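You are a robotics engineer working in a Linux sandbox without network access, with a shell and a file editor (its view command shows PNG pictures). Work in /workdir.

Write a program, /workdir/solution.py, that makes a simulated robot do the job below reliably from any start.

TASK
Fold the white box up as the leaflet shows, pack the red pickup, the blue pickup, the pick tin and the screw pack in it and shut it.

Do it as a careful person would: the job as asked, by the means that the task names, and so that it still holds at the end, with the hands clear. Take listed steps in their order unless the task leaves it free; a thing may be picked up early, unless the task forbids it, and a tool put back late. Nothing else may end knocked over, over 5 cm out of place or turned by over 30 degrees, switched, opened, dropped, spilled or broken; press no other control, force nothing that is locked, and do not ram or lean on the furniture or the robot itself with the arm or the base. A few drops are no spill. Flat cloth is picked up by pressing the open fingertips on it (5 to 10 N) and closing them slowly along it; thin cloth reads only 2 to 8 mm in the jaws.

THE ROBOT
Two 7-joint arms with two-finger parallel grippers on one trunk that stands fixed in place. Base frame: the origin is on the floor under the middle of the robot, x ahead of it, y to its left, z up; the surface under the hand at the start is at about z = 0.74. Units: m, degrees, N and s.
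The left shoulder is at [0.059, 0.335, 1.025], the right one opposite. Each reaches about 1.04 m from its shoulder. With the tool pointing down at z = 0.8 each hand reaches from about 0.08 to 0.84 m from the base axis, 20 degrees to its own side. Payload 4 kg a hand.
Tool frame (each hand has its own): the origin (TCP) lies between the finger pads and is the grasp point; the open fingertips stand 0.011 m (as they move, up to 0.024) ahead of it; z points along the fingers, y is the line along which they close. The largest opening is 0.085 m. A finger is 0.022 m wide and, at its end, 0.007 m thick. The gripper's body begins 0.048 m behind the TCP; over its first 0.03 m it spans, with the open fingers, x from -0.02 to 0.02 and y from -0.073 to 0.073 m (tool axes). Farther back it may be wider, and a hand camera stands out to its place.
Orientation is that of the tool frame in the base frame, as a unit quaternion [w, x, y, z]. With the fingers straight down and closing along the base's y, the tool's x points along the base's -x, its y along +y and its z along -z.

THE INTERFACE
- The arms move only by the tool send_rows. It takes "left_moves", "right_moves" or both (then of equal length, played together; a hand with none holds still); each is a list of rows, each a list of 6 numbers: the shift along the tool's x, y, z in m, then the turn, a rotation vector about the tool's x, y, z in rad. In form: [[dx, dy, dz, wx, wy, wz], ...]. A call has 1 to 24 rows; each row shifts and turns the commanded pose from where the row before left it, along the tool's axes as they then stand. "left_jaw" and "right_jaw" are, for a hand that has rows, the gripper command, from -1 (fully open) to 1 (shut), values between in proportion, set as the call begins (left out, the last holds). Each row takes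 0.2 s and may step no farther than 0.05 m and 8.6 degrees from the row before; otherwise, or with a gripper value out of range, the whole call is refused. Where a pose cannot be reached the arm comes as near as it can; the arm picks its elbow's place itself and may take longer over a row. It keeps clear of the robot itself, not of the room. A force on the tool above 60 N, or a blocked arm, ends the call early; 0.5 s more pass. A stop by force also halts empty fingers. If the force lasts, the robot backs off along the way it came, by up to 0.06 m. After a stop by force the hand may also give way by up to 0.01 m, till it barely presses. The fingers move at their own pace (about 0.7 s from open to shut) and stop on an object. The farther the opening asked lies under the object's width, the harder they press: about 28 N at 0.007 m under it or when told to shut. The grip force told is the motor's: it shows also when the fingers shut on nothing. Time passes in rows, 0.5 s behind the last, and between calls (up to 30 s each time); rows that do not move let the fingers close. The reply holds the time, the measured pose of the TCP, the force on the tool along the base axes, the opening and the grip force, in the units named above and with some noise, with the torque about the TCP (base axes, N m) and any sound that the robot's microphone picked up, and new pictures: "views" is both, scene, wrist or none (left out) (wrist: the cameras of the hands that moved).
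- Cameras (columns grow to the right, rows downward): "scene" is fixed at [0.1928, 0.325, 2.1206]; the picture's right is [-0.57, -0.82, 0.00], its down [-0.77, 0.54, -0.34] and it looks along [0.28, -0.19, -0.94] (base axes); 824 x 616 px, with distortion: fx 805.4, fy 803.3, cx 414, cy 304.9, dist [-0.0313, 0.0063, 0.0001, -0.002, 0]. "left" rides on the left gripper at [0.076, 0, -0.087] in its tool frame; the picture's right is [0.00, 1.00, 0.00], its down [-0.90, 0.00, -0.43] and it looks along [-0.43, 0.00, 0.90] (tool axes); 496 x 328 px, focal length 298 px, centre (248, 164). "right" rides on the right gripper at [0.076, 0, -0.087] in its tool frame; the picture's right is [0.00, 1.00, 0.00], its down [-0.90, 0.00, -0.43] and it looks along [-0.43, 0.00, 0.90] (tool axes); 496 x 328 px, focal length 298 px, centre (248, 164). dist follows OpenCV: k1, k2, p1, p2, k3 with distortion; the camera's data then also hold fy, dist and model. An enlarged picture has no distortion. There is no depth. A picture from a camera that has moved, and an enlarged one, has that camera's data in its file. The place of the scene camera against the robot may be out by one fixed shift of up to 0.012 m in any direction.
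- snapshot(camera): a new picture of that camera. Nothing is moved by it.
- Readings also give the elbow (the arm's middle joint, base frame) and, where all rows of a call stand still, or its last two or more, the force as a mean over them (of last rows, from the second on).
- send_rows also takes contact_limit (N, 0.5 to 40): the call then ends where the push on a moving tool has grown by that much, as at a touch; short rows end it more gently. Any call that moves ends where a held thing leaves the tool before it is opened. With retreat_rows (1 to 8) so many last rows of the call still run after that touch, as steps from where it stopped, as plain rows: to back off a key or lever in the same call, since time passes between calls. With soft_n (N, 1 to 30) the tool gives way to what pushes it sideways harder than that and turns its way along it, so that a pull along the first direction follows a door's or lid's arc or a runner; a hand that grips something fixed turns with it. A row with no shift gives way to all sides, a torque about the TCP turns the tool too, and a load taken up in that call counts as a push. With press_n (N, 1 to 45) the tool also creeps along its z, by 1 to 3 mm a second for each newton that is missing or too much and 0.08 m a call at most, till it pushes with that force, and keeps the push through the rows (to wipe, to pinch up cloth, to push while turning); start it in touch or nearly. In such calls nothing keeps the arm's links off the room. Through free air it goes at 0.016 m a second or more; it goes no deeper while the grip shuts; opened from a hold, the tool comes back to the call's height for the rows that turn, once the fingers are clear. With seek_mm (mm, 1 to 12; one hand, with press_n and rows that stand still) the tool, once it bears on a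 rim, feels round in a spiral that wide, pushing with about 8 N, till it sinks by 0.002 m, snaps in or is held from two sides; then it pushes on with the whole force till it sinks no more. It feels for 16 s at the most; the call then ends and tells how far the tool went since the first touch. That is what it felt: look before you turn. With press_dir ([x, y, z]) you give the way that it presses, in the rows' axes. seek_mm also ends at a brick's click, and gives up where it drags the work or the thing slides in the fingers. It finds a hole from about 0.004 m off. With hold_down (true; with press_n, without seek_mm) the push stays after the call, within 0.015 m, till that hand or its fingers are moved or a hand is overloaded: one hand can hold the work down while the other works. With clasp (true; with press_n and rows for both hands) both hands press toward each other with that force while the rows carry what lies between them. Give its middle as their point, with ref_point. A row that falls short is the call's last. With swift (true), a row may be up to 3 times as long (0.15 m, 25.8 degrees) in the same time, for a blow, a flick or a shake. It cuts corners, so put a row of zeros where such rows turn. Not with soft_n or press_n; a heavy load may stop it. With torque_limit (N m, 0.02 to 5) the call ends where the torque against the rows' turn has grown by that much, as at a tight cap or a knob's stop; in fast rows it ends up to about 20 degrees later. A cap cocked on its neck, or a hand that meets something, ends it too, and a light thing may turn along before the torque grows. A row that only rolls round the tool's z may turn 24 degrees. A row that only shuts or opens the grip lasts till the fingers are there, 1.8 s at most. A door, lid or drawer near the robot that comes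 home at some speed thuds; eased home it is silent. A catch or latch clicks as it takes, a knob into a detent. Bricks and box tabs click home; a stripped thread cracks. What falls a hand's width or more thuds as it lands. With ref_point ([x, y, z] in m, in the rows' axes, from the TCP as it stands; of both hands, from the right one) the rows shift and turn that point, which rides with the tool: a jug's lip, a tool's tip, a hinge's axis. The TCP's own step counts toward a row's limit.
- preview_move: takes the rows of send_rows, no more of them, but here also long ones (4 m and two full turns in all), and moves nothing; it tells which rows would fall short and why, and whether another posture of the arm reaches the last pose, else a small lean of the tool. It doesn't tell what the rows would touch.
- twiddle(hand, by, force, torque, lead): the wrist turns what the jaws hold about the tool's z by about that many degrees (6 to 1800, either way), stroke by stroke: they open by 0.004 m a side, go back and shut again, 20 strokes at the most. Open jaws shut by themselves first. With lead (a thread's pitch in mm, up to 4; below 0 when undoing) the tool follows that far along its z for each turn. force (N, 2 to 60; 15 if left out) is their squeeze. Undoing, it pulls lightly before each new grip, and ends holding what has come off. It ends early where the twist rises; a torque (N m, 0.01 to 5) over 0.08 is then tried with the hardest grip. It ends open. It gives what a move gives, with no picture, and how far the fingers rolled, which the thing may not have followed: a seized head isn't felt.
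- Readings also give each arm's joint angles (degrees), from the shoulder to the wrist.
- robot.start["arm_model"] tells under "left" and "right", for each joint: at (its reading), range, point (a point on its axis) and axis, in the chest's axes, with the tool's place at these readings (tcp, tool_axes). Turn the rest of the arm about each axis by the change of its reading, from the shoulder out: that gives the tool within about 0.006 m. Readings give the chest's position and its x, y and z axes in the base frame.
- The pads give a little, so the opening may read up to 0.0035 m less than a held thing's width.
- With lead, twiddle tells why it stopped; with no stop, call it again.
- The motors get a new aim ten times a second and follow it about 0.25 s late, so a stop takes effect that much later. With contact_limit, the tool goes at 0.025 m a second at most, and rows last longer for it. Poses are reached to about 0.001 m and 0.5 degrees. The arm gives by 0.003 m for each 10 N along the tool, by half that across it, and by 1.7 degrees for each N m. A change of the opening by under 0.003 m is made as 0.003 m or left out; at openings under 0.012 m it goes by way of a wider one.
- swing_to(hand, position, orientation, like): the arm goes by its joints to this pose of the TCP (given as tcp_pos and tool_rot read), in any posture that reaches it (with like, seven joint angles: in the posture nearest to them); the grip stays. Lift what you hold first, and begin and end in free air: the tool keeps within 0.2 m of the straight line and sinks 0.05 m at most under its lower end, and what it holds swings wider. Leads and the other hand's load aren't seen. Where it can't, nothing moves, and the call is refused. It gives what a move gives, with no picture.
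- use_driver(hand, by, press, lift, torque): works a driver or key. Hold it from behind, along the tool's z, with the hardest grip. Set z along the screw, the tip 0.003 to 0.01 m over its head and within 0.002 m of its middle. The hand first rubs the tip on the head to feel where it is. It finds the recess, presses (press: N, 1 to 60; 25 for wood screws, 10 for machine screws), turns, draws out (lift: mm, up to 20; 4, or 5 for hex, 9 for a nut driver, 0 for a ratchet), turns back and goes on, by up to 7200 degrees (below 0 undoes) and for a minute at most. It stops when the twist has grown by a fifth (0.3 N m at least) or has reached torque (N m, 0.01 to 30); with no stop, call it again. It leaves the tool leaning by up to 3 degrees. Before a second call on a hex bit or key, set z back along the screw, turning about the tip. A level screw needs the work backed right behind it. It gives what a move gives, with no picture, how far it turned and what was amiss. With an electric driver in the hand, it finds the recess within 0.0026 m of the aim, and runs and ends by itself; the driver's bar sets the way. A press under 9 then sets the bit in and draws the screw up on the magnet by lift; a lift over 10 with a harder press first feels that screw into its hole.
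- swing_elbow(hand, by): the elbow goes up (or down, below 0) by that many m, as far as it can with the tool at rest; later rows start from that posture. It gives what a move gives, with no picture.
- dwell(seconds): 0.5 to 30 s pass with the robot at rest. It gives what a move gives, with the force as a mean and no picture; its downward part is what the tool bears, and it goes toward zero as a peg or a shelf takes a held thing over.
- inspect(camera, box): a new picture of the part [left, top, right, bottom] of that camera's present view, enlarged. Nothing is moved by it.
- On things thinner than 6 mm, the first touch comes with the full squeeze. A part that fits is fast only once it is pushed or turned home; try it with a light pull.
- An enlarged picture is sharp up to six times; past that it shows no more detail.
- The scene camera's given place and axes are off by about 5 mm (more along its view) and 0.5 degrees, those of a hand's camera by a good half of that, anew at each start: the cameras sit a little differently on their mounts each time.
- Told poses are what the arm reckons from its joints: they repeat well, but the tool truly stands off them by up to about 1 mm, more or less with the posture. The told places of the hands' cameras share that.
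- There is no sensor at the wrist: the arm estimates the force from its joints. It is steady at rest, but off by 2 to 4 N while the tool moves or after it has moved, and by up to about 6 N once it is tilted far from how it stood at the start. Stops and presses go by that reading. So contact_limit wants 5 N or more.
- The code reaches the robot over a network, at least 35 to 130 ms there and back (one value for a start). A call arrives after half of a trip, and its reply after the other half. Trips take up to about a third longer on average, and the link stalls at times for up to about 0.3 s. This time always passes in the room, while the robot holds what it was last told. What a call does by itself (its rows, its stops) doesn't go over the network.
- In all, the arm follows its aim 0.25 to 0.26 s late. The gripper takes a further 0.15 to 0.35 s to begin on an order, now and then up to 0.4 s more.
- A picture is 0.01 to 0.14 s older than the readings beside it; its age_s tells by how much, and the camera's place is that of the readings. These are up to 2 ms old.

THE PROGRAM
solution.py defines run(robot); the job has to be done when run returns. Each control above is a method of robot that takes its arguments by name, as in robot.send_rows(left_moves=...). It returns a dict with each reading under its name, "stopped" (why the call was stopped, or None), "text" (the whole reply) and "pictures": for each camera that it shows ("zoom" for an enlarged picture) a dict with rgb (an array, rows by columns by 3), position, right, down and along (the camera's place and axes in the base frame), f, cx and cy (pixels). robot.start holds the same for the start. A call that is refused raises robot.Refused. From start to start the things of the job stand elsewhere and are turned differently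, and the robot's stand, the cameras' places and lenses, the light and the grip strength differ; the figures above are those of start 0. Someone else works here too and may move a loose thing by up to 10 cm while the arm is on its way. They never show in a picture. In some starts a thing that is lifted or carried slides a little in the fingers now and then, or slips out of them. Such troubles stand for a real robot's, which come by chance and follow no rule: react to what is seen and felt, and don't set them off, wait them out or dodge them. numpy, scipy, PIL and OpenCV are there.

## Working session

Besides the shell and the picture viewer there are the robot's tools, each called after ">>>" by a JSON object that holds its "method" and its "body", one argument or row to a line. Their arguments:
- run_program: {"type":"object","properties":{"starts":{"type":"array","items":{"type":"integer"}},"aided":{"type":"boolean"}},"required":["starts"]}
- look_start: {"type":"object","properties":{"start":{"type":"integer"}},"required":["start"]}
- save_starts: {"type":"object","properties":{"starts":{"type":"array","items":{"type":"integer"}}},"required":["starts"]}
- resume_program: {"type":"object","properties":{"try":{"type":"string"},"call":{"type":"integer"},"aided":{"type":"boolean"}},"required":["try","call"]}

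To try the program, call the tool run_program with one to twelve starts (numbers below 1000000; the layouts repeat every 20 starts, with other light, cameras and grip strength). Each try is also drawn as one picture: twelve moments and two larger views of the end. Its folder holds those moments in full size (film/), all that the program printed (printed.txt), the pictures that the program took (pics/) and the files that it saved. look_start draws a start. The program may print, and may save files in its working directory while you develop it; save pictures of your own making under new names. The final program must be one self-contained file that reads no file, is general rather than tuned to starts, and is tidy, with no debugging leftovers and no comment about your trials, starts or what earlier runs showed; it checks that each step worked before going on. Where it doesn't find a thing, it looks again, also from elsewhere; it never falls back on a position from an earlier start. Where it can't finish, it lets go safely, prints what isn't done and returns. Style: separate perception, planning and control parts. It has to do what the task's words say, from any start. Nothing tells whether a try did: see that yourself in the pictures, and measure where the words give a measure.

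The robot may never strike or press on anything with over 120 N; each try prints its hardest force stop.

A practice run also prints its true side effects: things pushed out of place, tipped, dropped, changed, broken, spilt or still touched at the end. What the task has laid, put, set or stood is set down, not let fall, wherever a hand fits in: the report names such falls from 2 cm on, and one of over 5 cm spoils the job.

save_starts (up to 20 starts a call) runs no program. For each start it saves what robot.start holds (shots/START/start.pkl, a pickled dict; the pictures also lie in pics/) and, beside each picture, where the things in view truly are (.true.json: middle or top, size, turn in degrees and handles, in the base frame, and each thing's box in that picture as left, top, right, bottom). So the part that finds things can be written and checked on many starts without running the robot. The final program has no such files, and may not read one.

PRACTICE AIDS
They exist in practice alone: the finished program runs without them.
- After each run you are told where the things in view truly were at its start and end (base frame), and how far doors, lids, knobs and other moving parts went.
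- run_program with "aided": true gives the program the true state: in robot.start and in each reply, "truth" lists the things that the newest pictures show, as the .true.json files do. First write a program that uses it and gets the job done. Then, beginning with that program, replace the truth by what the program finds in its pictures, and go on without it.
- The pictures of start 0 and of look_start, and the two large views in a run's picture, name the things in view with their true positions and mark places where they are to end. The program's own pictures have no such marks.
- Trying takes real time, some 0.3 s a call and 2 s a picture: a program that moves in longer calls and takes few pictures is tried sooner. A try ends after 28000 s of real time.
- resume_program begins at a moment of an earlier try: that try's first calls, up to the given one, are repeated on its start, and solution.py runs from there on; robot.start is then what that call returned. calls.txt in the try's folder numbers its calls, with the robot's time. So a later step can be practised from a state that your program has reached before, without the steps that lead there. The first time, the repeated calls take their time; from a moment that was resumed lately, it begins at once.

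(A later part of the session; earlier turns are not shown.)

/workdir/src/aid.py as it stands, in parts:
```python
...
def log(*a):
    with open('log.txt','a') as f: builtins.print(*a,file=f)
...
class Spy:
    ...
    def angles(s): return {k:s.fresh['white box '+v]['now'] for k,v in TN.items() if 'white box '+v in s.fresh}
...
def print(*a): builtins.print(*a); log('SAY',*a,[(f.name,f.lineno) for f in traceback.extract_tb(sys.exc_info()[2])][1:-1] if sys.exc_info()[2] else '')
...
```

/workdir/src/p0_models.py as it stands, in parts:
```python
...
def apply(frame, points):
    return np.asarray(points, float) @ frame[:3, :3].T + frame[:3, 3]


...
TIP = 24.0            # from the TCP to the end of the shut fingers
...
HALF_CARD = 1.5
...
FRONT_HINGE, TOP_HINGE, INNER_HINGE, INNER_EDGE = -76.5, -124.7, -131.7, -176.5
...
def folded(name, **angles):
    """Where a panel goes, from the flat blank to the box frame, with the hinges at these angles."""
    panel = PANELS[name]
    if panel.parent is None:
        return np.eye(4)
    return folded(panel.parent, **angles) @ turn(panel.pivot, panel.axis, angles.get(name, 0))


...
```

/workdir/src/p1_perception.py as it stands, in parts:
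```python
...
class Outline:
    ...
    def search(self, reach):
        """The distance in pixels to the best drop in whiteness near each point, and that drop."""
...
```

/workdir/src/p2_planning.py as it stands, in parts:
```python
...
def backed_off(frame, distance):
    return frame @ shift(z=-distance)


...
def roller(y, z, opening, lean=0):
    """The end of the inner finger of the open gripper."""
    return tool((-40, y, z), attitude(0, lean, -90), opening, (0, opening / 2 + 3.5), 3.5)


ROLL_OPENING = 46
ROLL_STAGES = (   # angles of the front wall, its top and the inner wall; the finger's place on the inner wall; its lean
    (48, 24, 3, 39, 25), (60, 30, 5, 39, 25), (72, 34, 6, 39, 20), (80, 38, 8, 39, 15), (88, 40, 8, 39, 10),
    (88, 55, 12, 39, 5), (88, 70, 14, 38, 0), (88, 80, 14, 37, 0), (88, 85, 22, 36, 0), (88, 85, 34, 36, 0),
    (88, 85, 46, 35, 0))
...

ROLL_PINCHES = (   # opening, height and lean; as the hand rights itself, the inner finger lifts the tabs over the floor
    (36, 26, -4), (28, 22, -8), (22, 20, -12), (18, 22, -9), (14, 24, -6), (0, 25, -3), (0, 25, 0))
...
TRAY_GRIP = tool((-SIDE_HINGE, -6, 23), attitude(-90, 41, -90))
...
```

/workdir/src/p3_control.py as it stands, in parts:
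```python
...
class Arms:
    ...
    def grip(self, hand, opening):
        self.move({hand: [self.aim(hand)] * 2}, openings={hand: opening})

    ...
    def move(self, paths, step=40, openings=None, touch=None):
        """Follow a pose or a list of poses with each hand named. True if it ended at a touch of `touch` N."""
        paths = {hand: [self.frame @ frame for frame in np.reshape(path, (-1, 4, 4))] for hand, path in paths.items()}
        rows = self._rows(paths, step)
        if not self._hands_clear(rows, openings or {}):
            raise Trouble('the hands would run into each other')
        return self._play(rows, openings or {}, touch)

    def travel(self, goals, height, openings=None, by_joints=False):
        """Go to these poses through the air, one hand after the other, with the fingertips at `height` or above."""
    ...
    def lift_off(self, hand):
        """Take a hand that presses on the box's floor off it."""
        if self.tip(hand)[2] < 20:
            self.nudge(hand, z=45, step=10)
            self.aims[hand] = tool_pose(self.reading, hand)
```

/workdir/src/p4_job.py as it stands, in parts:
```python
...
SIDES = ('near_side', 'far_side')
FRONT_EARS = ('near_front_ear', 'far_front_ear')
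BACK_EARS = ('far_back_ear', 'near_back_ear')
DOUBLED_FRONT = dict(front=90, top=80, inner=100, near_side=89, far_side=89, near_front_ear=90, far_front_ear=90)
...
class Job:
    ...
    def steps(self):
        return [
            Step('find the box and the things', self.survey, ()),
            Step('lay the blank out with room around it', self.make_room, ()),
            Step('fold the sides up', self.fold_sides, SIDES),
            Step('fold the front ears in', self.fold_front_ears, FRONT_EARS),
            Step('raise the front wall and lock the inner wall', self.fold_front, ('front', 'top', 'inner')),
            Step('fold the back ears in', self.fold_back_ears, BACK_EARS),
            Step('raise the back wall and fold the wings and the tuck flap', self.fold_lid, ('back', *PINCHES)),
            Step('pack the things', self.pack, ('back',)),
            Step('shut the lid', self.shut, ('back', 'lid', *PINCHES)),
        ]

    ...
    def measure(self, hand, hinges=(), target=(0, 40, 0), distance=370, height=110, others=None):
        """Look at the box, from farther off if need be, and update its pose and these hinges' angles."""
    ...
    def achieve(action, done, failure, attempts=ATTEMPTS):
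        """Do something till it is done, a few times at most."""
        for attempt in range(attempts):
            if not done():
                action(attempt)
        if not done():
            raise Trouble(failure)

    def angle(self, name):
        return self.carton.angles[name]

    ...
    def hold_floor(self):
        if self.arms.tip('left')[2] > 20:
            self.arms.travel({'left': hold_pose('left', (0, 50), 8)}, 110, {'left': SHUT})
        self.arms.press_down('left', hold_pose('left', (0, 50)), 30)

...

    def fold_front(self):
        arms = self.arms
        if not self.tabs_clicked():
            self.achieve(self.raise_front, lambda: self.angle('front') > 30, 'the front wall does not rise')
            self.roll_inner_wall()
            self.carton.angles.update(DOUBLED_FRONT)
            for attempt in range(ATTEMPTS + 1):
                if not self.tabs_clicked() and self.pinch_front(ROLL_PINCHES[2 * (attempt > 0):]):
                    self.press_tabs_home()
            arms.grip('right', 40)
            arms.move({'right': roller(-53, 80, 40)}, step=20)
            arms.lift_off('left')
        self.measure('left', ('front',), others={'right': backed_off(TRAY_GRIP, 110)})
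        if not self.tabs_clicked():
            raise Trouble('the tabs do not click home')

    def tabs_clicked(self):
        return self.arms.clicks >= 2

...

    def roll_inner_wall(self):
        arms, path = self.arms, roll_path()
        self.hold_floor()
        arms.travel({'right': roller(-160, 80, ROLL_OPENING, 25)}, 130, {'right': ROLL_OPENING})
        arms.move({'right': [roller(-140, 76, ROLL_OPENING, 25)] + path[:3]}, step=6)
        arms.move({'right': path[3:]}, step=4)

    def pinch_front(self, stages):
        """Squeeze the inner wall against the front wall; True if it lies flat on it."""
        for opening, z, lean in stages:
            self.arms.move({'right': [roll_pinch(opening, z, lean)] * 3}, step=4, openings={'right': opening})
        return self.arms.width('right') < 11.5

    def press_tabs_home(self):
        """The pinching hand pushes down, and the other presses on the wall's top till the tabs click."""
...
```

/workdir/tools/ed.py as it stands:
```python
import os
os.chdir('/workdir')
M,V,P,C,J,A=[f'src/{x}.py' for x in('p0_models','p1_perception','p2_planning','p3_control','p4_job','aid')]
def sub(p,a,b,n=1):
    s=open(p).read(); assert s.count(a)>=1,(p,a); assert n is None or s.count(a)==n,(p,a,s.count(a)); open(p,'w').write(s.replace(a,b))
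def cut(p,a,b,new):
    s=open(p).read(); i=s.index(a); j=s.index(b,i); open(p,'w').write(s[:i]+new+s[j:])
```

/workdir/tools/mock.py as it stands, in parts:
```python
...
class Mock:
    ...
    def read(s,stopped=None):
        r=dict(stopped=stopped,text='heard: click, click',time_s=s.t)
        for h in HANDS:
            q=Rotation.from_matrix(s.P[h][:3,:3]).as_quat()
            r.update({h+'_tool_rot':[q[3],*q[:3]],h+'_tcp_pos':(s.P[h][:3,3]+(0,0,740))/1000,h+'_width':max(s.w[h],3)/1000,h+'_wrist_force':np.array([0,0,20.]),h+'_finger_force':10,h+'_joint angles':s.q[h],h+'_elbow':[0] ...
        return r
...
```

```bash
cd /workdir; ./ps 089.47 . 170 | sed -n '/STEP 4/,$p' | head -90; ./ps 089.47 PLAN 200; grep -c lift_side runs/089_*/log.txt
```

```text
STEP 4 raise the front wall and lock the inner wall call 131 t=303 real=296
132 raise_front:1820 r [-0 -192 5] e[-1 0 -1] F[3 -2 -1] w0 
133 raise_front:1821 r [-1 -192 0] e[-1 0 0] F[2 -0 2] w0 STOP row 5 (right hand): changed by as much as was asked; the commanded p
134 raise_front:1823 l [1 50 9] e[2 0 7] F[0 1 16] w0 
135 raise_front:1823 l [1 50 9] e[2 1 13] F[-3 2 27] w0 
136 raise_front:1823 l [2 50 9] e[2 1 14] F[-3 2 30] w0 
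137 raise_front:1825 r [-0 -186 0] e[-1 -9 0] F[-2 -13 3] w0 
139 raise_front:1827 r [-1 -151 46] e[-1 0 1] F[3 -3 -1] w0 
140 raise_front:1828 r [-1 -197 9] e[-2 1 0] F[4 -3 0] w0 
141 raise_front:1829 r [-1 -168 8] e[-1 -1 1] F[3 -4 0] w0 
143 raise_front:1830 r [-0 -61 77] e[-0 1 1] F[3 -3 0] w0 
145 raise_front:1832 r [-1 -184 75] e[-2 1 0] F[2 -3 1] w0 
146 raise_front:1834 r [-1 -80 207] e[-1 0 0] F[3 -1 0] w85 
 FIT 148_raise_front moved [1 -0 -0] fr=0 top=-2 err [0 -1 0] true ns=74 fs=76 nfe=77 ffe=77
149 raise_front:1820 r [-0 -191 7] e[-1 2 1] F[2 -2 0] w0 
150 raise_front:1821 r [-1 -192 0] e[-2 1 0] F[3 -2 1] w0 STOP row 6 (right hand): changed by as much as was asked; the commanded p
151 raise_front:1823 l [1 50 9] e[1 1 7] F[-2 1 16] w0 
152 raise_front:1823 l [1 50 9] e[1 1 13] F[-4 2 26] w0 
153 raise_front:1823 l [1 50 9] e[1 1 15] F[-5 2 32] w0 
154 raise_front:1825 r [-0 -187 0] e[-1 -11 0] F[-2 -17 5] w0 
155 raise_front:1827 r [-1 -150 44] e[-1 0 0] F[1 -1 0] w0 
156 raise_front:1828 r [-1 -199 8] e[-1 -0 -0] F[4 -2 -0] w0 
157 raise_front:1829 r [-0 -168 8] e[-1 -1 0] F[3 -6 0] w0 
159 raise_front:1830 r [-0 -63 77] e[-0 -1 1] F[3 -4 -0] w0 
161 raise_front:1832 r [-1 -184 75] e[-1 1 -0] F[4 0 0] w0 
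162 raise_front:1834 r [-1 -80 207] e[-1 0 0] F[3 -2 -0] w85 
 FIT 164_raise_front moved [2 -1 -0] fr=0 top=-1 err [0 -1 -0] true ns=74 fs=76 nfe=77 ffe=77
165 raise_front:1820 r [-0 -192 7] e[-1 1 0] F[2 -3 1] w0 
166 raise_front:1821 r [-1 -191 0] e[-1 1 0] F[1 -2 3] w0 STOP row 6 (right hand): changed by as much as was asked; the commanded p
167 raise_front:1823 l [1 51 9] e[1 1 7] F[-4 2 18] w0 
168 raise_front:1823 l [0 51 9] e[1 1 12] F[-6 3 26] w0 
169 raise_front:1823 l [1 51 9] e[1 1 13] F[-7 3 30] w0 
170 raise_front:1825 r [0 -186 0] e[0 -13 0] F[-1 -19 3] w0 
171 raise_front:1827 r [1 -150 47] e[1 -2 5] F[3 -7 6] w0 top=16 in=60
172 raise_front:1828 r [-1 -197 9] e[-1 1 1] F[4 -2 -0] w0 top=4 in=29
173 raise_front:1829 r [-1 -166 8] e[-1 1 0] F[4 -3 -0] w0 
175 raise_front:1830 r [-0 -62 78] e[-1 0 1] F[3 -4 2] w0 nfe=85 ffe=85 fr=77 top=14 in=52
177 raise_front:1832 r [-1 -183 75] e[-2 1 0] F[3 -1 -2] w0 nfe=77 fr=42 top=6 in=30
178 raise_front:1834 r [-0 -80 207] e[-0 0 1] F[3 -2 -2] w85 ffe=77
 FIT 180_raise_front moved [2 0 0] fr=43 top=26 err [0 -1 0] true ns=73 fs=74 nfe=77 ffe=77 fr=42
181 roll_inner_wall:1838 l [1 51 9] e[1 1 7] F[-5 2 18] w0 
182 roll_inner_wall:1838 l [1 51 9] e[1 1 11] F[-7 3 26] w0 
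183 roll_inner_wall:1838 l [1 50 9] e[1 1 13] F[-7 3 28] w0 
184 roll_inner_wall:1839 r [-41 -180 62] e[-2 1 -0] F[2 -2 -0] w46 
185 roll_inner_wall:1840 r [-40 -102 78] e[-1 1 1] F[2 -4 -1] w46 nfe=82 ffe=83 fr=70 top=9 in=37
187 roll_inner_wall:1841 r [-39 -66 30] e[0 3 4] F[3 1 7] w50 ns=77 nfe=90 ffe=89 fr=84 top=13 in=76
188 pinch_front:1846 r [-39 -64 29] e[1 -0 6] F[3 -5 7] w40 g7 nfe=101 ffe=101 fr=92
189 pinch_front:1846 r [-39 -66 29] e[0 4 9] F[3 -2 10] w38 g15 fs=78 top=8 in=81
190 pinch_front:1846 r [-39 -68 30] e[1 5 11] F[2 2 12] w37 g13 
191 pinch_front:1846 r [-39 -71 30] e[1 3 10] F[0 -2 12] w34 g13 nfe=94 ffe=89 fr=87 top=11 in=86
192 pinch_front:1846 r [-39 -72 30] e[1 3 9] F[1 -2 12] w34 g15 nfe=89
193 pinch_front:1846 r [-39 -73 30] e[1 2 8] F[0 -3 12] w34 g15 
194 pinch_front:1846 r [-39 -71 30] e[1 2 9] F[-2 -5 13] w34 g15 
195 pinch_front:1846 r [-39 -71 29] e[1 3 10] F[2 -6 13] w34 g15 nfe=92 ffe=92 fr=91
196 pinch_front:1846 r [-39 -71 29] e[1 3 9] F[1 -3 12] w34 g14 
197 pinch_front:1846 r [-39 -72 29] e[0 3 8] F[1 -2 11] w34 g15 nfe=89 ffe=89 fr=87
198 pinch_front:1846 r [-39 -72 30] e[0 3 8] F[-1 -2 10] w34 g16 
199 pinch_front:1846 r [-39 -71 30] e[0 3 9] F[1 -3 12] w34 g16 
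200 pinch_front:1846 r [-39 -71 29] e[0 3 10] F[-2 -4 14] w34 g15 nfe=92 ffe=92 fr=91
201 pinch_front:1846 r [-39 -71 29] e[0 3 9] F[-0 -2 12] w34 g16 
202 pinch_front:1846 r [-39 -72 29] e[0 3 8] F[1 -1 10] w34 g16 nfe=89 ffe=89 fr=87
203 pinch_front:1846 r [-39 -72 29] e[1 2 7] F[1 -1 10] w34 g16 
204 pinch_front:1846 r [-39 -71 30] e[1 2 8] F[1 -1 11] w34 g16 
205 pinch_front:1846 r [-39 -71 29] e[0 3 10] F[0 -6 12] w34 g15 ns=80 nfe=92 ffe=92 fr=91
206 pinch_front:1846 r [-39 -72 29] e[0 3 9] F[1 -4 10] w34 g15 
207 pinch_front:1846 r [-39 -72 29] e[0 3 7] F[1 -4 11] w34 g16 nfe=89 ffe=89 fr=87
208 pinch_front:1846 r [-39 -73 29] e[0 2 7] F[2 -5 10] w34 g16 
209 pinch_front:1846 r [-40 -71 30] e[0 3 8] F[0 -5 12] w34 g16 
210 fold_front:1808 r [-39 -70 33] e[0 3 11] F[2 -5 5] w44 fr=89 in=72
211 fold_front:1809 r [-40 -76 76] e[-1 0 2] F[2 -3 -0] w40 nfe=86 ffe=86 fr=74 top=8 in=60
212 fold_front:1810 l [0 49 41] e[0 -0 -1] F[0 -1 -1] w0 in=67
213 fold_front:1811 r [-86 -76 107] e[-0 1 2] F[4 -2 1] w40 nfe=78 fr=51 in=50
214 fold_front:1811 l [0 49 110] e[0 -0 1] F[-0 -1 1] w0 ffe=79
217 fold_front:1811 l [-20 40 237] e[-0 -0 -0] F[1 -1 1] w85 
 FIT 219_fold_front moved [3 3 -0] fr=15 err [3 -1 0] true ns=78 fs=79 nfe=78 ffe=79 fr=51 top=6 in=50
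SAY Trouble while trying to raise the front wall and lock the inner wall: the tabs do not click home. []
220 let_go:2119 l [527 225 237] e[-0 -0 -0] F[1 -1 1] w85 
221 let_go:2119 r [464 107 107] e[-1 1 2] F[4 -1 1] w60 
222 let_go:2121 r [465 73 145] e[-1 0 2] F[3 -1 -0] w60 
223 let_go:2122 r [465 73 200] e[-1 1 2] F[4 -2 -0] w60 
225 take_stock:1613 l [-20 79 296] e[0 -0 -0] F[1 -3 0] w85 
226 take_stock:1613 r [-30 -230 181] e[-1 0 1] F[2 -2 1] w60 
 FIT 228_take_stock moved [-1 0 -0] fr=57 top=80 in=100 err [1 -1 0] true ns=78 fs=79 nfe=78 ffe=79 fr=51 top=6 in=50
231 roll_inner_wall:1838 l [-0 49 17] e[-0 -0 -0] F[0 -2 -1] w0 
232 roll_inner_wall:1838 l [0 49 9] e[0 -0 7] F[-3 0 13] w0 
233 roll_inner_wall:1838 l [0 49 9] e[0 -0 15] F[-7 2 29] w0 
234 roll_inner_wall:1838 l [0 49 9] e[0 -0 16] F[-7 1 31] w0 
235 roll_inner_wall:1839 r [-41 -180 64] e[-2 1 2] F[3 -3 -1] w46 
236 roll_inner_wall:1840 r [-41 -102 80] e[-1 1 3] F[3 -2 -0] w46 ns=77
238 roll_inner_wall:1841 r [-40 -67 31] e[-1 2 5] F[3 -1 6] w50 nfe=88 ffe=87 fr=65 top=13 in=88
 PLAN choose_folding_site [538 187 0] [] from [540 187 6] front 356 wall 696
runs/089_start47/log.txt:12
runs/089_start53/log.txt:12
runs/089_start55/log.txt:9
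runs/089_start56/log.txt:9
runs/089_start57/log.txt:12
runs/089_start58/log.txt:6
runs/089_start59/log.txt:6
runs/089_start60/log.txt:12
```

```bash
cd /workdir; cat > tools/front.py <<'E'
import glob,re,sys
for d in sorted(glob.glob('runs/0[6-9]*_start*')+glob.glob('runs/1*_start*')):
    try: L=open(d+'/log.txt').read().split('\n')
    except: continue
    if d[5:8]<(sys.argv[1] if len(sys.argv)>1 else '063'): continue
    R=[l for l in L if 'raise_front' in l]
    if not R: continue
    out=[]
    for i,l in enumerate(R):
        if re.search(r'r \[-?[\d.]+ -1[45]\d\.\d [3-6]\d',l) and i>0:
            p=R[i-1]
            f=lambda l:re.search(r'r \[\S+ (\S+) (\S+)\] e\[\S+ (\S+) (\S+)\] F\[\S+ (\S+) (\S+)\]',l).groups()
            a,b=f(p),f(l)
            out.append(f"push y{a[0]} z{a[1]} e{a[2]} F{a[4]},{a[5]} -> e{b[2]},{b[3]} F{b[4]},{b[5]} "+' '.join(re.findall(r'\b(?:fr|top|in)=\d+',l)))
    print(d[5:],' || '.join(out))
E
python3 tools/front.py 064
```

```text
064_start1 push y-189.3 z0.0 e-10 F-16,5 -> e-3,4 F-7,9 top=54 in=18
064_start10 push y-187.8 z0.3 e-8 F-12,4 -> e-3,3 F-7,6 top=55 in=14
064_start3 push y-188.2 z0.0 e-9 F-11,2 -> e0,-0 F1,-0  || push y-187.5 z0.2 e-10 F-13,4 -> e-2,5 F-5,9 top=57 in=15
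064_start4 push y-187.9 z0.2 e-8 F-16,3 -> e-2,2 F-7,6 top=55 in=15
064_start5 push y-186.3 z0.7 e-7 F-8,3 -> e-4,2 F-4,6 top=51 in=15
064_start7 push y-188.9 z-0.2 e-9 F-11,4 -> e-3,3 F-7,7 top=56 in=14
064_start8 push y-188.5 z0.3 e-9 F-12,6 -> e-3,3 F-5,6 top=54 in=15
064_start9 push y-188.9 z0.2 e-9 F-13,2 -> e-3,3 F-6,5 top=54 in=16
065_start11 push y-187.9 z0.2 e-10 F-13,5 -> e-3,5 F-6,9 top=54 in=17
065_start12 push y-189.0 z0.2 e-11 F-14,4 -> e-3,5 F-6,10 top=58 in=14
065_start14 push y-186.7 z-0.2 e-9 F-13,3 -> e-1,5 F-6,5 top=56 in=16
065_start15 push y-188.1 z0.4 e-10 F-13,3 -> e0,0 F-1,0  || push y-188.4 z0.0 e-12 F-17,4 -> e-3,6 F-6,10 top=56 in=17
065_start16 push y-187.7 z0.0 e-10 F-14,2 -> e-3,4 F-9,8 top=53 in=18
065_start17 push y-189.3 z-0.2 e-11 F-15,3 -> e-2,5 F-6,9 top=58 in=15
065_start18 push y-187.8 z0.3 e-10 F-16,4 -> e-3,4 F-8,10 top=55 in=16
065_start19 push y-189.0 z0.3 e-11 F-17,5 -> e-1,5 F-8,8 top=56 in=16
068_start20 push y-187.2 z0.1 e-9 F-14,3 -> e-2,4 F-6,7 top=55 in=16
068_start21 push y-187.2 z0.1 e-9 F-15,5 -> e-2,4 F-7,6 top=52 in=19
068_start22 push y-186.4 z-0.3 e-8 F-11,5 -> e-3,4 F-7,10 top=51 in=19
068_start23 push y-189.7 z0.2 e-12 F-16,4 -> e-2,3 F-6,5 top=26 in=51
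068_start24 push y-185.9 z0.3 e-8 F-14,3 -> e-2,4 F-8,10 top=53 in=16
068_start25 push y-187.7 z0.2 e-10 F-16,2 -> e-3,4 F-5,4 top=56 in=14
068_start26 push y-188.9 z0.0 e-11 F-16,5 -> e-2,5 F-6,8 top=55 in=18
068_start27 push y-186.4 z0.5 e-8 F-12,0 -> e-2,4 F-7,2 top=54 in=16
068_start28 push y-188.4 z0.7 e-10 F-15,6 -> e-2,5 F-6,4 top=54 in=18
068_start29 push y-186.9 z0.2 e-9 F-15,6 -> e-3,4 F-9,5 top=54 in=16
068_start30 push y-188.7 z0.0 e-11 F-16,7 -> e-3,5 F-6,10 top=56 in=16
068_start31 push y-188.9 z1.3 e-11 F-12,2 -> e-3,5 F-5,8 top=56 in=16
069_start32 push y-189.1 z-0.2 e-11 F-13,2 -> e-5,4 F-7,7 top=53 in=17
069_start33 push y-187.7 z0.5 e-10 F-15,2 -> e-2,5 F-8,7 top=55 in=16
069_start34 push y-186.9 z0.6 e-9 F-12,3 -> e-2,4 F-4,6 top=54 in=17
069_start35 push y-188.1 z0.3 e-10 F-16,5 -> e-3,5 F-8,9 top=55 in=16
069_start36 push y-187.4 z-0.5 e-9 F-14,4 -> e-2,5 F-8,11 top=56 in=15
069_start37 push y-188.7 z0.0 e-11 F-15,3 -> e-3,5 F-8,9 top=54 in=18
069_start38 push y-188.0 z0.4 e-10 F-15,5 -> e-3,4 F-7,10 top=54 in=16
069_start39 push y-187.7 z0.6 e-10 F-15,5 -> e-2,5 F-8,9 top=53 in=18
069_start40 push y-188.2 z-0.3 e-10 F-15,3 -> e-2,5 F-5,6 top=57 in=15
069_start41 push y-186.8 z0.3 e-9 F-13,6 -> e-2,4 F-7,9 top=54 in=17
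069_start42 push y-187.0 z-0.5 e-9 F-13,5 -> e-2,5 F-7,9 top=55 in=16
069_start43 push y-187.8 z0.2 e-10 F-14,3 -> e-1,5 F-8,8 top=55 in=18
081_start45 push y-189.4 z0.4 e-11 F-13,4 -> e-2,5 F-5,6 top=56 in=16
081_start47 push y-187.2 z0.2 e-9 F-15,3 -> e-4,4 F-10,6 top=52 in=17
081_start48 push y-188.3 z0.2 e-10 F-14,4 -> e-2,4 F-7,7 top=55 in=16
081_start49 push y-187.7 z0.1 e-10 F-13,5 -> e-3,4 F-6,8 top=54 in=16
081_start50 push y-187.2 z0.2 e-9 F-14,5 -> e-2,5 F-8,8 top=56 in=15
081_start51 push y-189.2 z0.4 e-11 F-14,2 -> e-3,5 F-6,6 top=56 in=15
088_start32 push y-189.0 z0.1 e-11 F-18,4 -> e-2,5 F-8,7 top=56 in=16
088_start44 push y-188.4 z-0.1 e-10 F-17,1 -> e-3,4 F-8,8 top=55 in=16
088_start46 push y-189.3 z0.4 e-11 F-16,7 -> e-1,3 F-4,6 top=18 in=60
088_start52 push y-187.3 z-0.3 e-9 F-14,3 -> e-2,4 F-7,8 top=54 in=16
088_start54 push y-188.2 z0.0 e-10 F-13,4 -> e0,0 F-1,0  || push y-188.6 z0.6 e-13 F-15,4 -> e-0,-0 F-2,0  || push y-187.7 z0.1 e-14 F-18,7 -> e-1,0 F-2,2 fr=5 top=17 in=58
089_start47 push y-186.6 z0.8 e-9 F-13,3 -> e0,1 F-3,-1  || push y-187.1 z0.6 e-11 F-17,5 -> e0,0 F-1,0  || push y-186.7 z0.4 e-13 F-19,3 -> e-2,5 F-7,6 top=16 in=60 || push y-177.1 z0.4 e1 F-4,-1 -> e1,1 F-4,-2 
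089_start53 push y-186.5 z0.2 e-9 F-12,3 -> e-2,4 F-7,7 top=53 in=16
089_start55 push y-188.2 z0.2 e-10 F-13,6 -> e-1,5 F-4,9 top=57 in=16
089_start56 push y-187.7 z-0.2 e-10 F-14,3 -> e-3,4 F-6,8 top=57 in=14
089_start57 push y-187.9 z0.3 e-10 F-13,4 -> e-2,5 F-5,9 top=58 in=14
089_start58 push y-188.1 z0.5 e-10 F-18,5 -> e-1,3 F-4,4 top=20 in=56
089_start59 push y-188.6 z0.0 e-11 F-16,6 -> e-2,5 F-8,10 top=56 in=17
089_start60 push y-187.0 z0.0 e-9 F-13,4 -> e-3,4 F-7,8 top=55 in=15
```

```bash
cd /workdir; for r in 089.58 088.54 089.59; do echo == $r; ./ps $r . 140 | sed -n '/STEP 4/,/STEP 5/p' | grep -E "fr=|top=|in=|heard|SAY" | cut -c1-135 | head -34; done
```

```text
== 089.58
132 raise_front:1827 r [0 -153 48] e[0 -1 3] F[-1 -4 4] w0 top=20 in=56
133 raise_front:1828 r [0 -198 8] e[1 1 0] F[-0 2 -1] w0 top=6 in=27
136 raise_front:1830 r [-0 -62 77] e[-0 0 1] F[-1 -0 2] w0 nfe=86 ffe=86 fr=79 top=17 in=47
138 raise_front:1832 r [-0 -184 75] e[-0 0 1] F[1 1 0] w0 nfe=77 fr=43 top=8 in=28
 FIT 141_raise_front moved [-0 -0 0] fr=45 top=25 err [1 -0 -0] true ns=75 fs=74 nfe=77 ffe=78 fr=43
146 roll_inner_wall:1840 r [-39 -103 78] e[1 1 1] F[-0 -0 1] w46 nfe=83 ffe=83 fr=71 top=11 in=35
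148 roll_inner_wall:1841 r [-39 -66 29] e[0 3 3] F[2 2 6] w47 ns=84 fs=84 nfe=90 ffe=90 fr=89 top=18 in=111
149 pinch_front:1846 r [-39 -61 28] e[0 2 5] F[-0 -3 10] w39 g5 top=21
150 pinch_front:1846 r [-39 -67 28] e[1 3 8] F[-1 -4 14] w28 g10 top=29 in=115
151 pinch_front:1846 r [-39 -69 27] e[1 4 8] F[-1 -1 14] w26 g13 fs=86 top=34 in=118
152 pinch_front:1846 r [-39 -71 25] e[1 3 4] F[0 1 8] w21 g8 ns=87 top=36 in=124
153 pinch_front:1846 r [-39 -72 24] e[0 3 2] F[2 4 2] w17 g10 top=41
154 pinch_front:1846 r [-39 -74 22] e[1 1 1] F[1 2 2] w12 g16 top=51
155 pinch_front:1846 r [-39 -74 22] e[1 -1 0] F[2 -2 2] w9 g20 top=57
156 press_tabs_home:1852 r [-39 -74 18] e[1 -1 15] F[-5 -10 30] w9 g21 top=60 in=120
159 press_tabs_home:1860 l [67 -71 51] e[2 1 10] F[-2 3 22] w0 | ARMS204 heard: click, click fs=89 top=81 in=100
 FIT 170_fold_front moved [-0 -0 0] fr=90 err [2 -0 -0] true ns=89 fs=89 nfe=90 ffe=90 fr=90 top=79 in=100
== 088.54
 FIT 217_raise_front moved [2 -1 -0] fr=-0 top=-2 err [-0 -0 -0] true ns=74 fs=75 nfe=78 ffe=77
 FIT 233_raise_front moved [2 -1 -0] fr=-0 top=-2 err [-0 0 -0] true ns=74 fs=75 nfe=78 ffe=77
240 raise_front:1826 r [0 -149 43] e[1 -1 0] F[2 -2 2] w0 fr=5 top=17 in=58
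241 raise_front:1827 r [-0 -199 8] e[-0 -0 0] F[0 -1 3] w0 fr=0 top=6 in=29
244 raise_front:1829 r [-0 -63 78] e[-0 -1 1] F[1 -2 3] w0 nfe=85 ffe=85 fr=76 top=16 in=52
246 raise_front:1831 r [0 -185 75] e[0 -0 -0] F[-1 2 0] w0 nfe=78 fr=42 top=7 in=29
 FIT 249_raise_front moved [2 -0 0] fr=43 top=26 err [0 0 -0] true ns=73 fs=74 nfe=78 ffe=77 fr=42
254 roll_inner_wall:1839 r [-40 -104 78] e[-0 -0 1] F[-0 -1 1] w46 nfe=82 ffe=83 fr=70 top=10 in=37
256 roll_inner_wall:1840 r [-40 -66 31] e[-0 2 5] F[-1 2 7] w47 ns=83 fs=83 nfe=90 ffe=90 fr=89 top=18 in=107
257 pinch_front:1845 r [-40 -61 28] e[-0 2 5] F[2 2 8] w38 g8 in=112
258 pinch_front:1845 r [-40 -66 27] e[-0 3 7] F[-1 2 10] w30 g11 top=25 in=117
259 pinch_front:1845 r [-40 -71 26] e[-1 3 7] F[1 3 9] w24 g10 ns=86 fs=86 top=33 in=122
260 pinch_front:1845 r [-40 -71 24] e[-0 3 4] F[1 4 6] w20 g7 top=38
261 pinch_front:1845 r [-40 -73 24] e[-0 3 3] F[2 4 3] w16 g7 top=44
262 pinch_front:1845 r [-40 -75 23] e[-0 0 1] F[-1 2 2] w10 g28 top=56
264 press_tabs_home:1851 r [-40 -74 22] e[-0 -1 19] F[-8 -9 30] w9 g27 top=60 in=120
268 press_tabs_home:1859 l [66 -72 53] e[0 -0 15] F[-7 6 23] w0 | ARMS194 top=69 in=111
269 press_tabs_home:1859 l [66 -72 52] e[1 0 18] F[-8 6 28] w0 | ARMS195 heard: click, click top=82 in=99
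 FIT 280_fold_front moved [2 0 -0] fr=89 err [0 1 -0] true ns=89 fs=89 nfe=90 ffe=90 fr=90 top=81 in=98
== 089.59
147 raise_front:1827 r [1 -153 49] e[2 -2 5] F[-2 -8 10] w0 top=56 in=17
148 raise_front:1828 r [1 -198 8] e[1 1 -0] F[3 -0 1] w0 top=27 in=4
151 raise_front:1830 r [1 -62 78] e[1 -0 1] F[3 0 3] w0 nfe=86 ffe=86 fr=78 top=49 in=12
153 raise_front:1832 r [0 -184 75] e[0 1 0] F[1 -2 1] w0 nfe=79 fr=42 top=28 in=6
 FIT 156_raise_front moved [1 -0 0] fr=45 top=24 err [0 0 -0] true ns=75 fs=74 nfe=79 ffe=79 fr=42
161 roll_inner_wall:1840 r [-39 -103 78] e[1 1 1] F[1 -2 2] w46 nfe=83 ffe=83 fr=70 top=37
163 roll_inner_wall:1841 r [-39 -66 29] e[1 2 3] F[1 1 5] w46 ns=87 fs=87 nfe=91 ffe=91 fr=88 top=69 in=56
164 pinch_front:1846 r [-38 -63 25] e[1 1 3] F[-1 -1 6] w37 top=76
165 pinch_front:1846 r [-39 -67 23] e[1 2 3] F[-1 -0 4] w28 g3 top=85 in=63
166 pinch_front:1846 r [-39 -72 22] e[1 1 3] F[0 -2 5] w25 g6 top=90 in=70
167 pinch_front:1846 r [-39 -72 22] e[1 2 2] F[0 2 3] w22 g8 top=86 in=77
168 pinch_front:1846 r [-39 -74 22] e[1 2 1] F[0 2 3] w17 g7 top=77 in=92
169 pinch_front:1846 r [-39 -75 23] e[1 -0 1] F[1 -1 4] w10 g19 top=69 in=111
171 press_tabs_home:1852 r [-38 -75 15] e[2 -1 12] F[-2 -10 22] w9 g19 top=74 in=106
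173 press_tabs_home:1857 l [67 -73 61] e[1 -1 -0] F[-1 0 -1] w0 | ARMS192 top=77 in=103
174 press_tabs_home:1860 l [67 -72 52] e[1 -0 10] F[-7 2 21] w0 | ARMS193 heard: click, click top=81 in=100
 FIT 185_fold_front moved [-0 2 -0] fr=88 err [0 2 -0] true ns=89 fs=89 nfe=90 ffe=90 fr=90 top=81 in=98
```

```bash
cd /workdir; ls runs/089_start47/film runs/089_start47/pics | head -60; grep -n "" runs/089_start47/calls.txt | sed -n '183,192p' | cut -c1-200
```

```text
runs/089_start47/film:
00_0s.png
01_23s.png
02_61s.png
03_86s.png
04_116s.png
05_160s.png
06_226s.png
07_290s.png
08_367s.png
09_455s.png
10_629s.png
11_722s.png

runs/089_start47/pics:
000_left.json
000_left.png
000_right.json
000_right.png
000_scene.json
000_scene.png
002_left.json
002_left.png
004_right.json
004_right.png
009_left.json
009_left.png
012_right.json
012_right.png
024_left.json
024_left.png
026_right.json
026_right.png
034_left.json
034_left.png
036_right.json
036_right.png
045_right.json
045_right.png
047_left.json
047_left.png
055_left.json
055_left.png
073_left.json
073_left.png
111_left.json
111_left.png
143_left.json
143_left.png
163_right.json
163_right.png
182_right.json
182_right.png
200_right.json
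200_right.png
218_right.json
218_right.png
260_left.json
260_left.png
269_left.json
183:183 418.0 s send_rows
184:184 422.1 s send_rows
185:185 425.9 s send_rows
186:186 431.8 s send_rows
187:187 433.2 s send_rows
188:188 434.5 s send_rows
189:189 435.9 s send_rows
190:190 437.0 s send_rows
191:191 438.7 s send_rows
192:192 440.3 s send_rows
```

View /workdir/runs/089_start47/film.png

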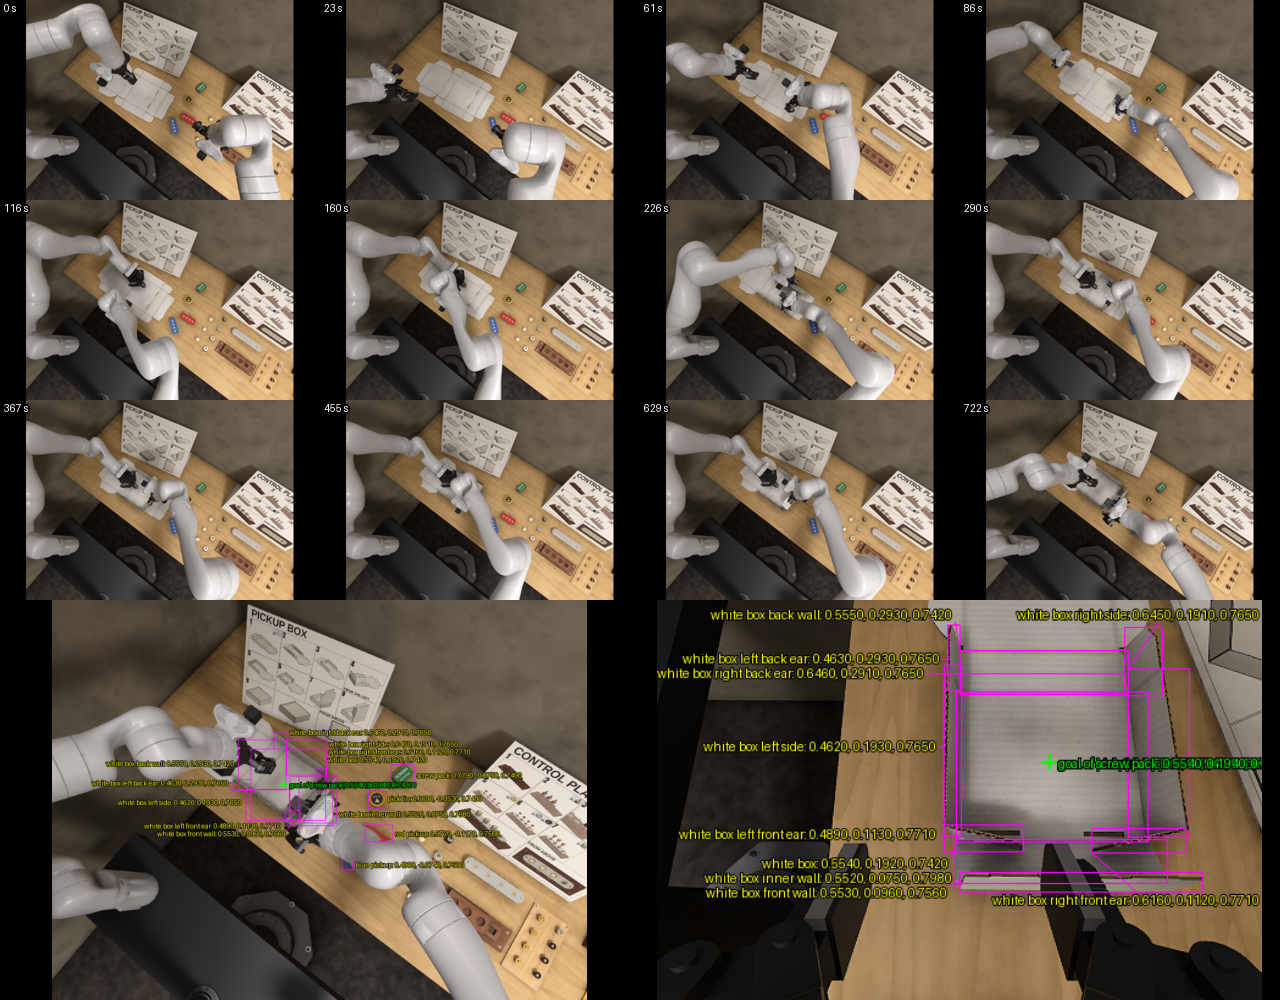

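```bash
cd /workdir; grep -n "^def \|^class " src/p1_perception.py; sed -n '/^def fit_carton/,/^def calibrate_cameras/p' src/p1_perception.py
```

```text
6:def tool_pose(reading, hand):
12:class Camera:
28:class View:
105:class Grid:
140:def blank_polygons(frame):
144:def find_blank(views):
164:def find_item(view, name, near=None, radius=160):
172:def find_tin(view, width, height, grid):
190:def find_block(view, colour, length, width, height, grid):
209:def blobs(mask, grid, least=1000):
221:def silhouette(view, name, near, radius):
229:class Silhouettes:
271:def fit_item(views, name, near, carton):
289:def lying_item(name, rotation, middle):
305:def opened(mask, size):
310:class Bench:
326:def dotted(line, spacing=6.0):
336:def cut_edges(name):
354:class Outline:
432:def refine(carton, views, spreads, cameras=(), reaches=(9, 5, 3, 2, 2)):
472:def agreement(views, places):
478:def relocate(carton, view):
495:def fit_carton(carton, views, hinges=()):
521:def calibrate_cameras(carton, views):
def fit_carton(carton, views, hinges=()):
    """Update the box's pose and angles from the views; `hinges` may be anywhere. False if they do not show it."""
    def settle():
        spreads = {name: 2 for name, angle in carton.angles.items() if angle > 10}
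        refine(carton, views, {**spreads, **dict.fromkeys(hinges, 6)})
        for name in hinges:
            trials = [carton.angles[name], *range(0, 130, 3)]
            scores = [agreement(views, carton.places(**{name: angle}))[0] for angle in trials]
            if max(scores) > scores[0] + 4:
                carton.angles[name] = float(trials[np.argmax(scores)])
        if hinges:
            refine(carton, views, {**spreads, **dict.fromkeys(hinges, 6)}, reaches=(4, 2, 2))
        return agreement(views, carton.places()), carton.frame, carton.angles

    frame, angles = carton.frame, dict(carton.angles)
    fits = [settle()]
    if fits[0][0][1] < 0.7:
        carton.frame, carton.angles = frame, dict(angles)
        relocate(carton, views[0])
        fits.append(settle())
    (_, share), carton.frame, carton.angles = max(fits, key=lambda fit: fit[0][0])
    if share < 0.5:
        carton.frame, carton.angles = frame, angles
    return share >= 0.5


def calibrate_cameras(carton, views):
```

```bash
cd /workdir; python3 - <<'E'
exec(open('tools/ed.py').read())
cut(P,"ROLL_STAGES = (","ROLL_PINCHES = (",'''ROLL_STAGES = (   # the front wall's angle, the inner wall's bend against it, the finger's place on that, and its lean
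    (48, 27, 36, 25), (60, 35, 36, 25), (72, 40, 36, 20), (80, 46, 36, 15), (88, 48, 36, 10), (88, 67, 36, 5),
    (88, 84, 35, 0), (88, 94, 34, 0), (88, 107, 33, 0), (88, 119, 33, 0), (88, 131, 33, 0))


def roll_path(rest=27):
    """One finger raises the front wall and rolls the inner wall, which is bent by `rest` at first, over the ears."""
    def finger(front, bend, along, lean, gap=0):
        top = min(0.85 * bend, 85)
        _, y, z = apply(folded('inner', front=front, top=top, inner=bend - top), (0, INNER_HINGE - along, HALF_CARD - 5 - gap))
        return roller(y - 1.5, z, ROLL_OPENING, lean)

    stages = [(front, max(bend, min(bend, 48) + rest - 27), *finger_at) for front, bend, *finger_at in ROLL_STAGES]
    return [finger(*stages[0], gap) for gap in (45, 22)] + [finger(*stage) for stage in stages]


''')
cut(J,"    def fold_front(self):","    def tabs_clicked(self):",'''    def fold_front(self):
        self.achieve(self.raise_front, lambda: self.angle('front') > 25, 'the front wall does not rise')
        self.achieve(self.lock_inner_wall, self.tabs_clicked, 'the tabs do not click home')

''')
cut(J,"    def roll_inner_wall(self):","    def pinch_front(self, stages):",'''    def lock_inner_wall(self, attempt):
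        arms, path = self.arms, roll_path(max(27, self.angle('top') + self.angle('inner')))
        self.hold_floor()
        arms.travel({'right': path[0]}, 130, {'right': ROLL_OPENING})
        arms.move({'right': path[1:5]}, step=6)
        arms.move({'right': path[5:]}, step=4)
        for stages in (ROLL_PINCHES, ROLL_PINCHES[2:], ROLL_PINCHES[2:]):
            if not self.tabs_clicked() and self.pinch_front(stages):
                self.press_tabs_home()
        arms.grip('right', 40)
        arms.move({'right': roller(-53, 80, 40)}, step=20)
        arms.lift_off('left')
        if self.tabs_clicked():
            self.carton.angles.update(DOUBLED_FRONT)
            self.measure('left', others={'right': backed_off(TRAY_GRIP, 110)})
        else:
            self.carton.angles.update(front=50, top=30, inner=30)
            self.measure('right', FRONT, (0, -60, 0), 340, height=130)

''')
sub(J,"FRONT_EARS = (","FRONT = ('front', 'top', 'inner')\nFRONT_EARS = (")
sub(J,"self.fold_front, ('front', 'top', 'inner')),","self.fold_front, FRONT),")
E
cat > /tmp/t.py <<'E'
import glob
exec(''.join(open(f).read() for f in sorted(glob.glob('src/p*.py'))))
for r in (27,56,100):
    print(r,[tuple(np.round(apply(f,(0,ROLL_OPENING/2+3.5,TIP-6))[1:]).astype(int).tolist()) for f in roll_path(r)])
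print(apply(roller(-160,80,46,25),(0,26.5,TIP-6)))
E
python3 /tmp/t.py; ./mk at=089.47:180 last=4
```

```text
27 [(-170, 66), (-148, 72), (-127, 77), (-104, 86), (-82, 89), (-66, 87), (-53, 84), (-43, 73), (-39, 62), (-39, 55), (-40, 47), (-41, 40), (-44, 34)]
56 [(-149, 91), (-127, 86), (-106, 80), (-83, 82), (-63, 79), (-50, 73), (-40, 67), (-40, 67), (-39, 62), (-39, 55), (-40, 47), (-41, 40), (-44, 34)]
100 [(-101, 104), (-89, 84), (-78, 66), (-62, 60), (-50, 52), (-44, 44), (-39, 37), (-39, 37), (-40, 38), (-41, 38), (-41, 39), (-41, 39), (-44, 34)]
[ -40.         -159.97729398   79.95130679]
resume 089_start47 call 180
```

>>> {"method": "resume_program", "body": {
  "try": "089_start47",
  "call": 180,
  "aided": true
}}

```text
start 47: the program ran to its end; ended at 533 s after 66 calls; force stops 0; side effects: none; picture: runs/090_start47/film.png
truly, at the start (base frame, m): white box middle [0.539, 0.189, 0.741], turned 7.0 degrees; red pickup middle [0.572, -0.117, 0.75], turned 95.0 degrees; white box inside top [0.539, 0.191, 0.743], turned 7.0 degrees; blue pickup middle [0.49, -0.074, 0.75], turned 50.0 degrees; pick tin middle [0.669, -0.053, 0.749], turned 131.0 degrees; screw pack middle [0.779, -0.075, 0.749], turned -13.0 degrees; cream dome knob middle [0.51, -0.225, 0.749], turned 90.0 degrees; cream dome knob middle [0.58, -0.225, 0.749], turned 90.0 degrees; control pot middle [0.489, -0.291, 0.756], turned -82.0 degrees; control pot middle [0.559, -0.288, 0.756], turned -102.0 degrees; cream dome knob middle [0.65, -0.225, 0.749], turned 90.0 degrees; control pot middle [0.629, -0.29, 0.756], turned -85.0 degrees; white box back wall middle [0.528, 0.289, 0.741], turned to -0.0 degrees (shut 90.0, open 0.0); white box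 left side middle [0.43, 0.177, 0.741], turned to 0.0 degrees (shut 90.0, open 0.0); white box left back ear middle [0.418, 0.276, 0.741], turned to 0.0 degrees (shut 90.0, open 0.0); white box front wall middle [0.551, 0.089, 0.741], turned to -0.0 degrees (shut 90.0, open 0.0)
truly, at the end (base frame, m): white box middle [0.551, 0.202, 0.742], turned 0.0 degrees; red pickup middle [0.572, -0.117, 0.75], turned 95.0 degrees; white box inside top [0.551, 0.204, 0.743], turned 0.0 degrees; blue pickup middle [0.49, -0.074, 0.75], turned 50.0 degrees; pick tin middle [0.669, -0.053, 0.749], turned 131.0 degrees; screw pack middle [0.779, -0.075, 0.749], turned -13.0 degrees; white box wall top middle [0.55, 0.128, 0.79], turned to 79.8 degrees (shut 90.0, open 0.0); white box front wall middle [0.55, 0.125, 0.766], turned to 89.5 degrees (shut 90.0, open 0.0); white box inner wall middle [0.55, 0.132, 0.767], turned to 99.2 degrees (shut 90.0, open 0.0); white box left side middle [0.464, 0.202, 0.766], turned to 88.8 degrees (shut 90.0, open 0.0); white box left back ear middle [0.463, 0.302, 0.765], turned to -1.3 degrees (shut 90.0, open 0.0); white box right side middle [0.638, 0.202, 0.766], turned to 88.8 degrees (shut 90.0, open 0.0); white box back wall middle [0.551, 0.303, 0.742], turned to 0.0 degrees (shut 90.0, open 0.0); white box right back ear middle [0.638, 0.302, 0.765], turned to -1.0 degrees (shut 90.0, open 0.0); white box lid middle [0.551, 0.398, 0.742], turned to -0.1 degrees (shut 90.0, open 0.0); white box left lid wing middle [0.451, 0.401, 0.742], turned to 0.0 degrees (shut 90.0, open 0.0)
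truly, parts that move: white box back wall turns from 90 (shut) to 0 (open) degrees: -0 at the start, -0.3 to 0.1 on the way, 0 at the end; white box left side turns from 90 (shut) to 0 (open) degrees: 0 at the start, 0 to 135.2 on the way, 88.8 at the end; white box left back ear turns from 90 (shut) to 0 (open) degrees: 0 at the start, -1.8 to 0 on the way, -1.3 at the end; white box front wall turns from 90 (shut) to 0 (open) degrees: -0 at the start, -0 to 93.4 on the way, 89.5 at the end; white box left lid wing turns from 90 (shut) to 0 (open) degrees: 0 at the start, 0 to 0 on the way, 0 at the end; white box left front ear turns from 90 (shut) to 0 (open) degrees: -0 at the start, -1.8 to 133.3 on the way, 89.6 at the end; white box lid turns from 90 (shut) to 0 (open) degrees: 0 at the start, -0.1 to 0 on the way, -0.1 at the end; white box lid flap turns from 90 (shut) to 0 (open) degrees: 0 at the start, 0 to 0 on the way, 0 at the end
DONE
```

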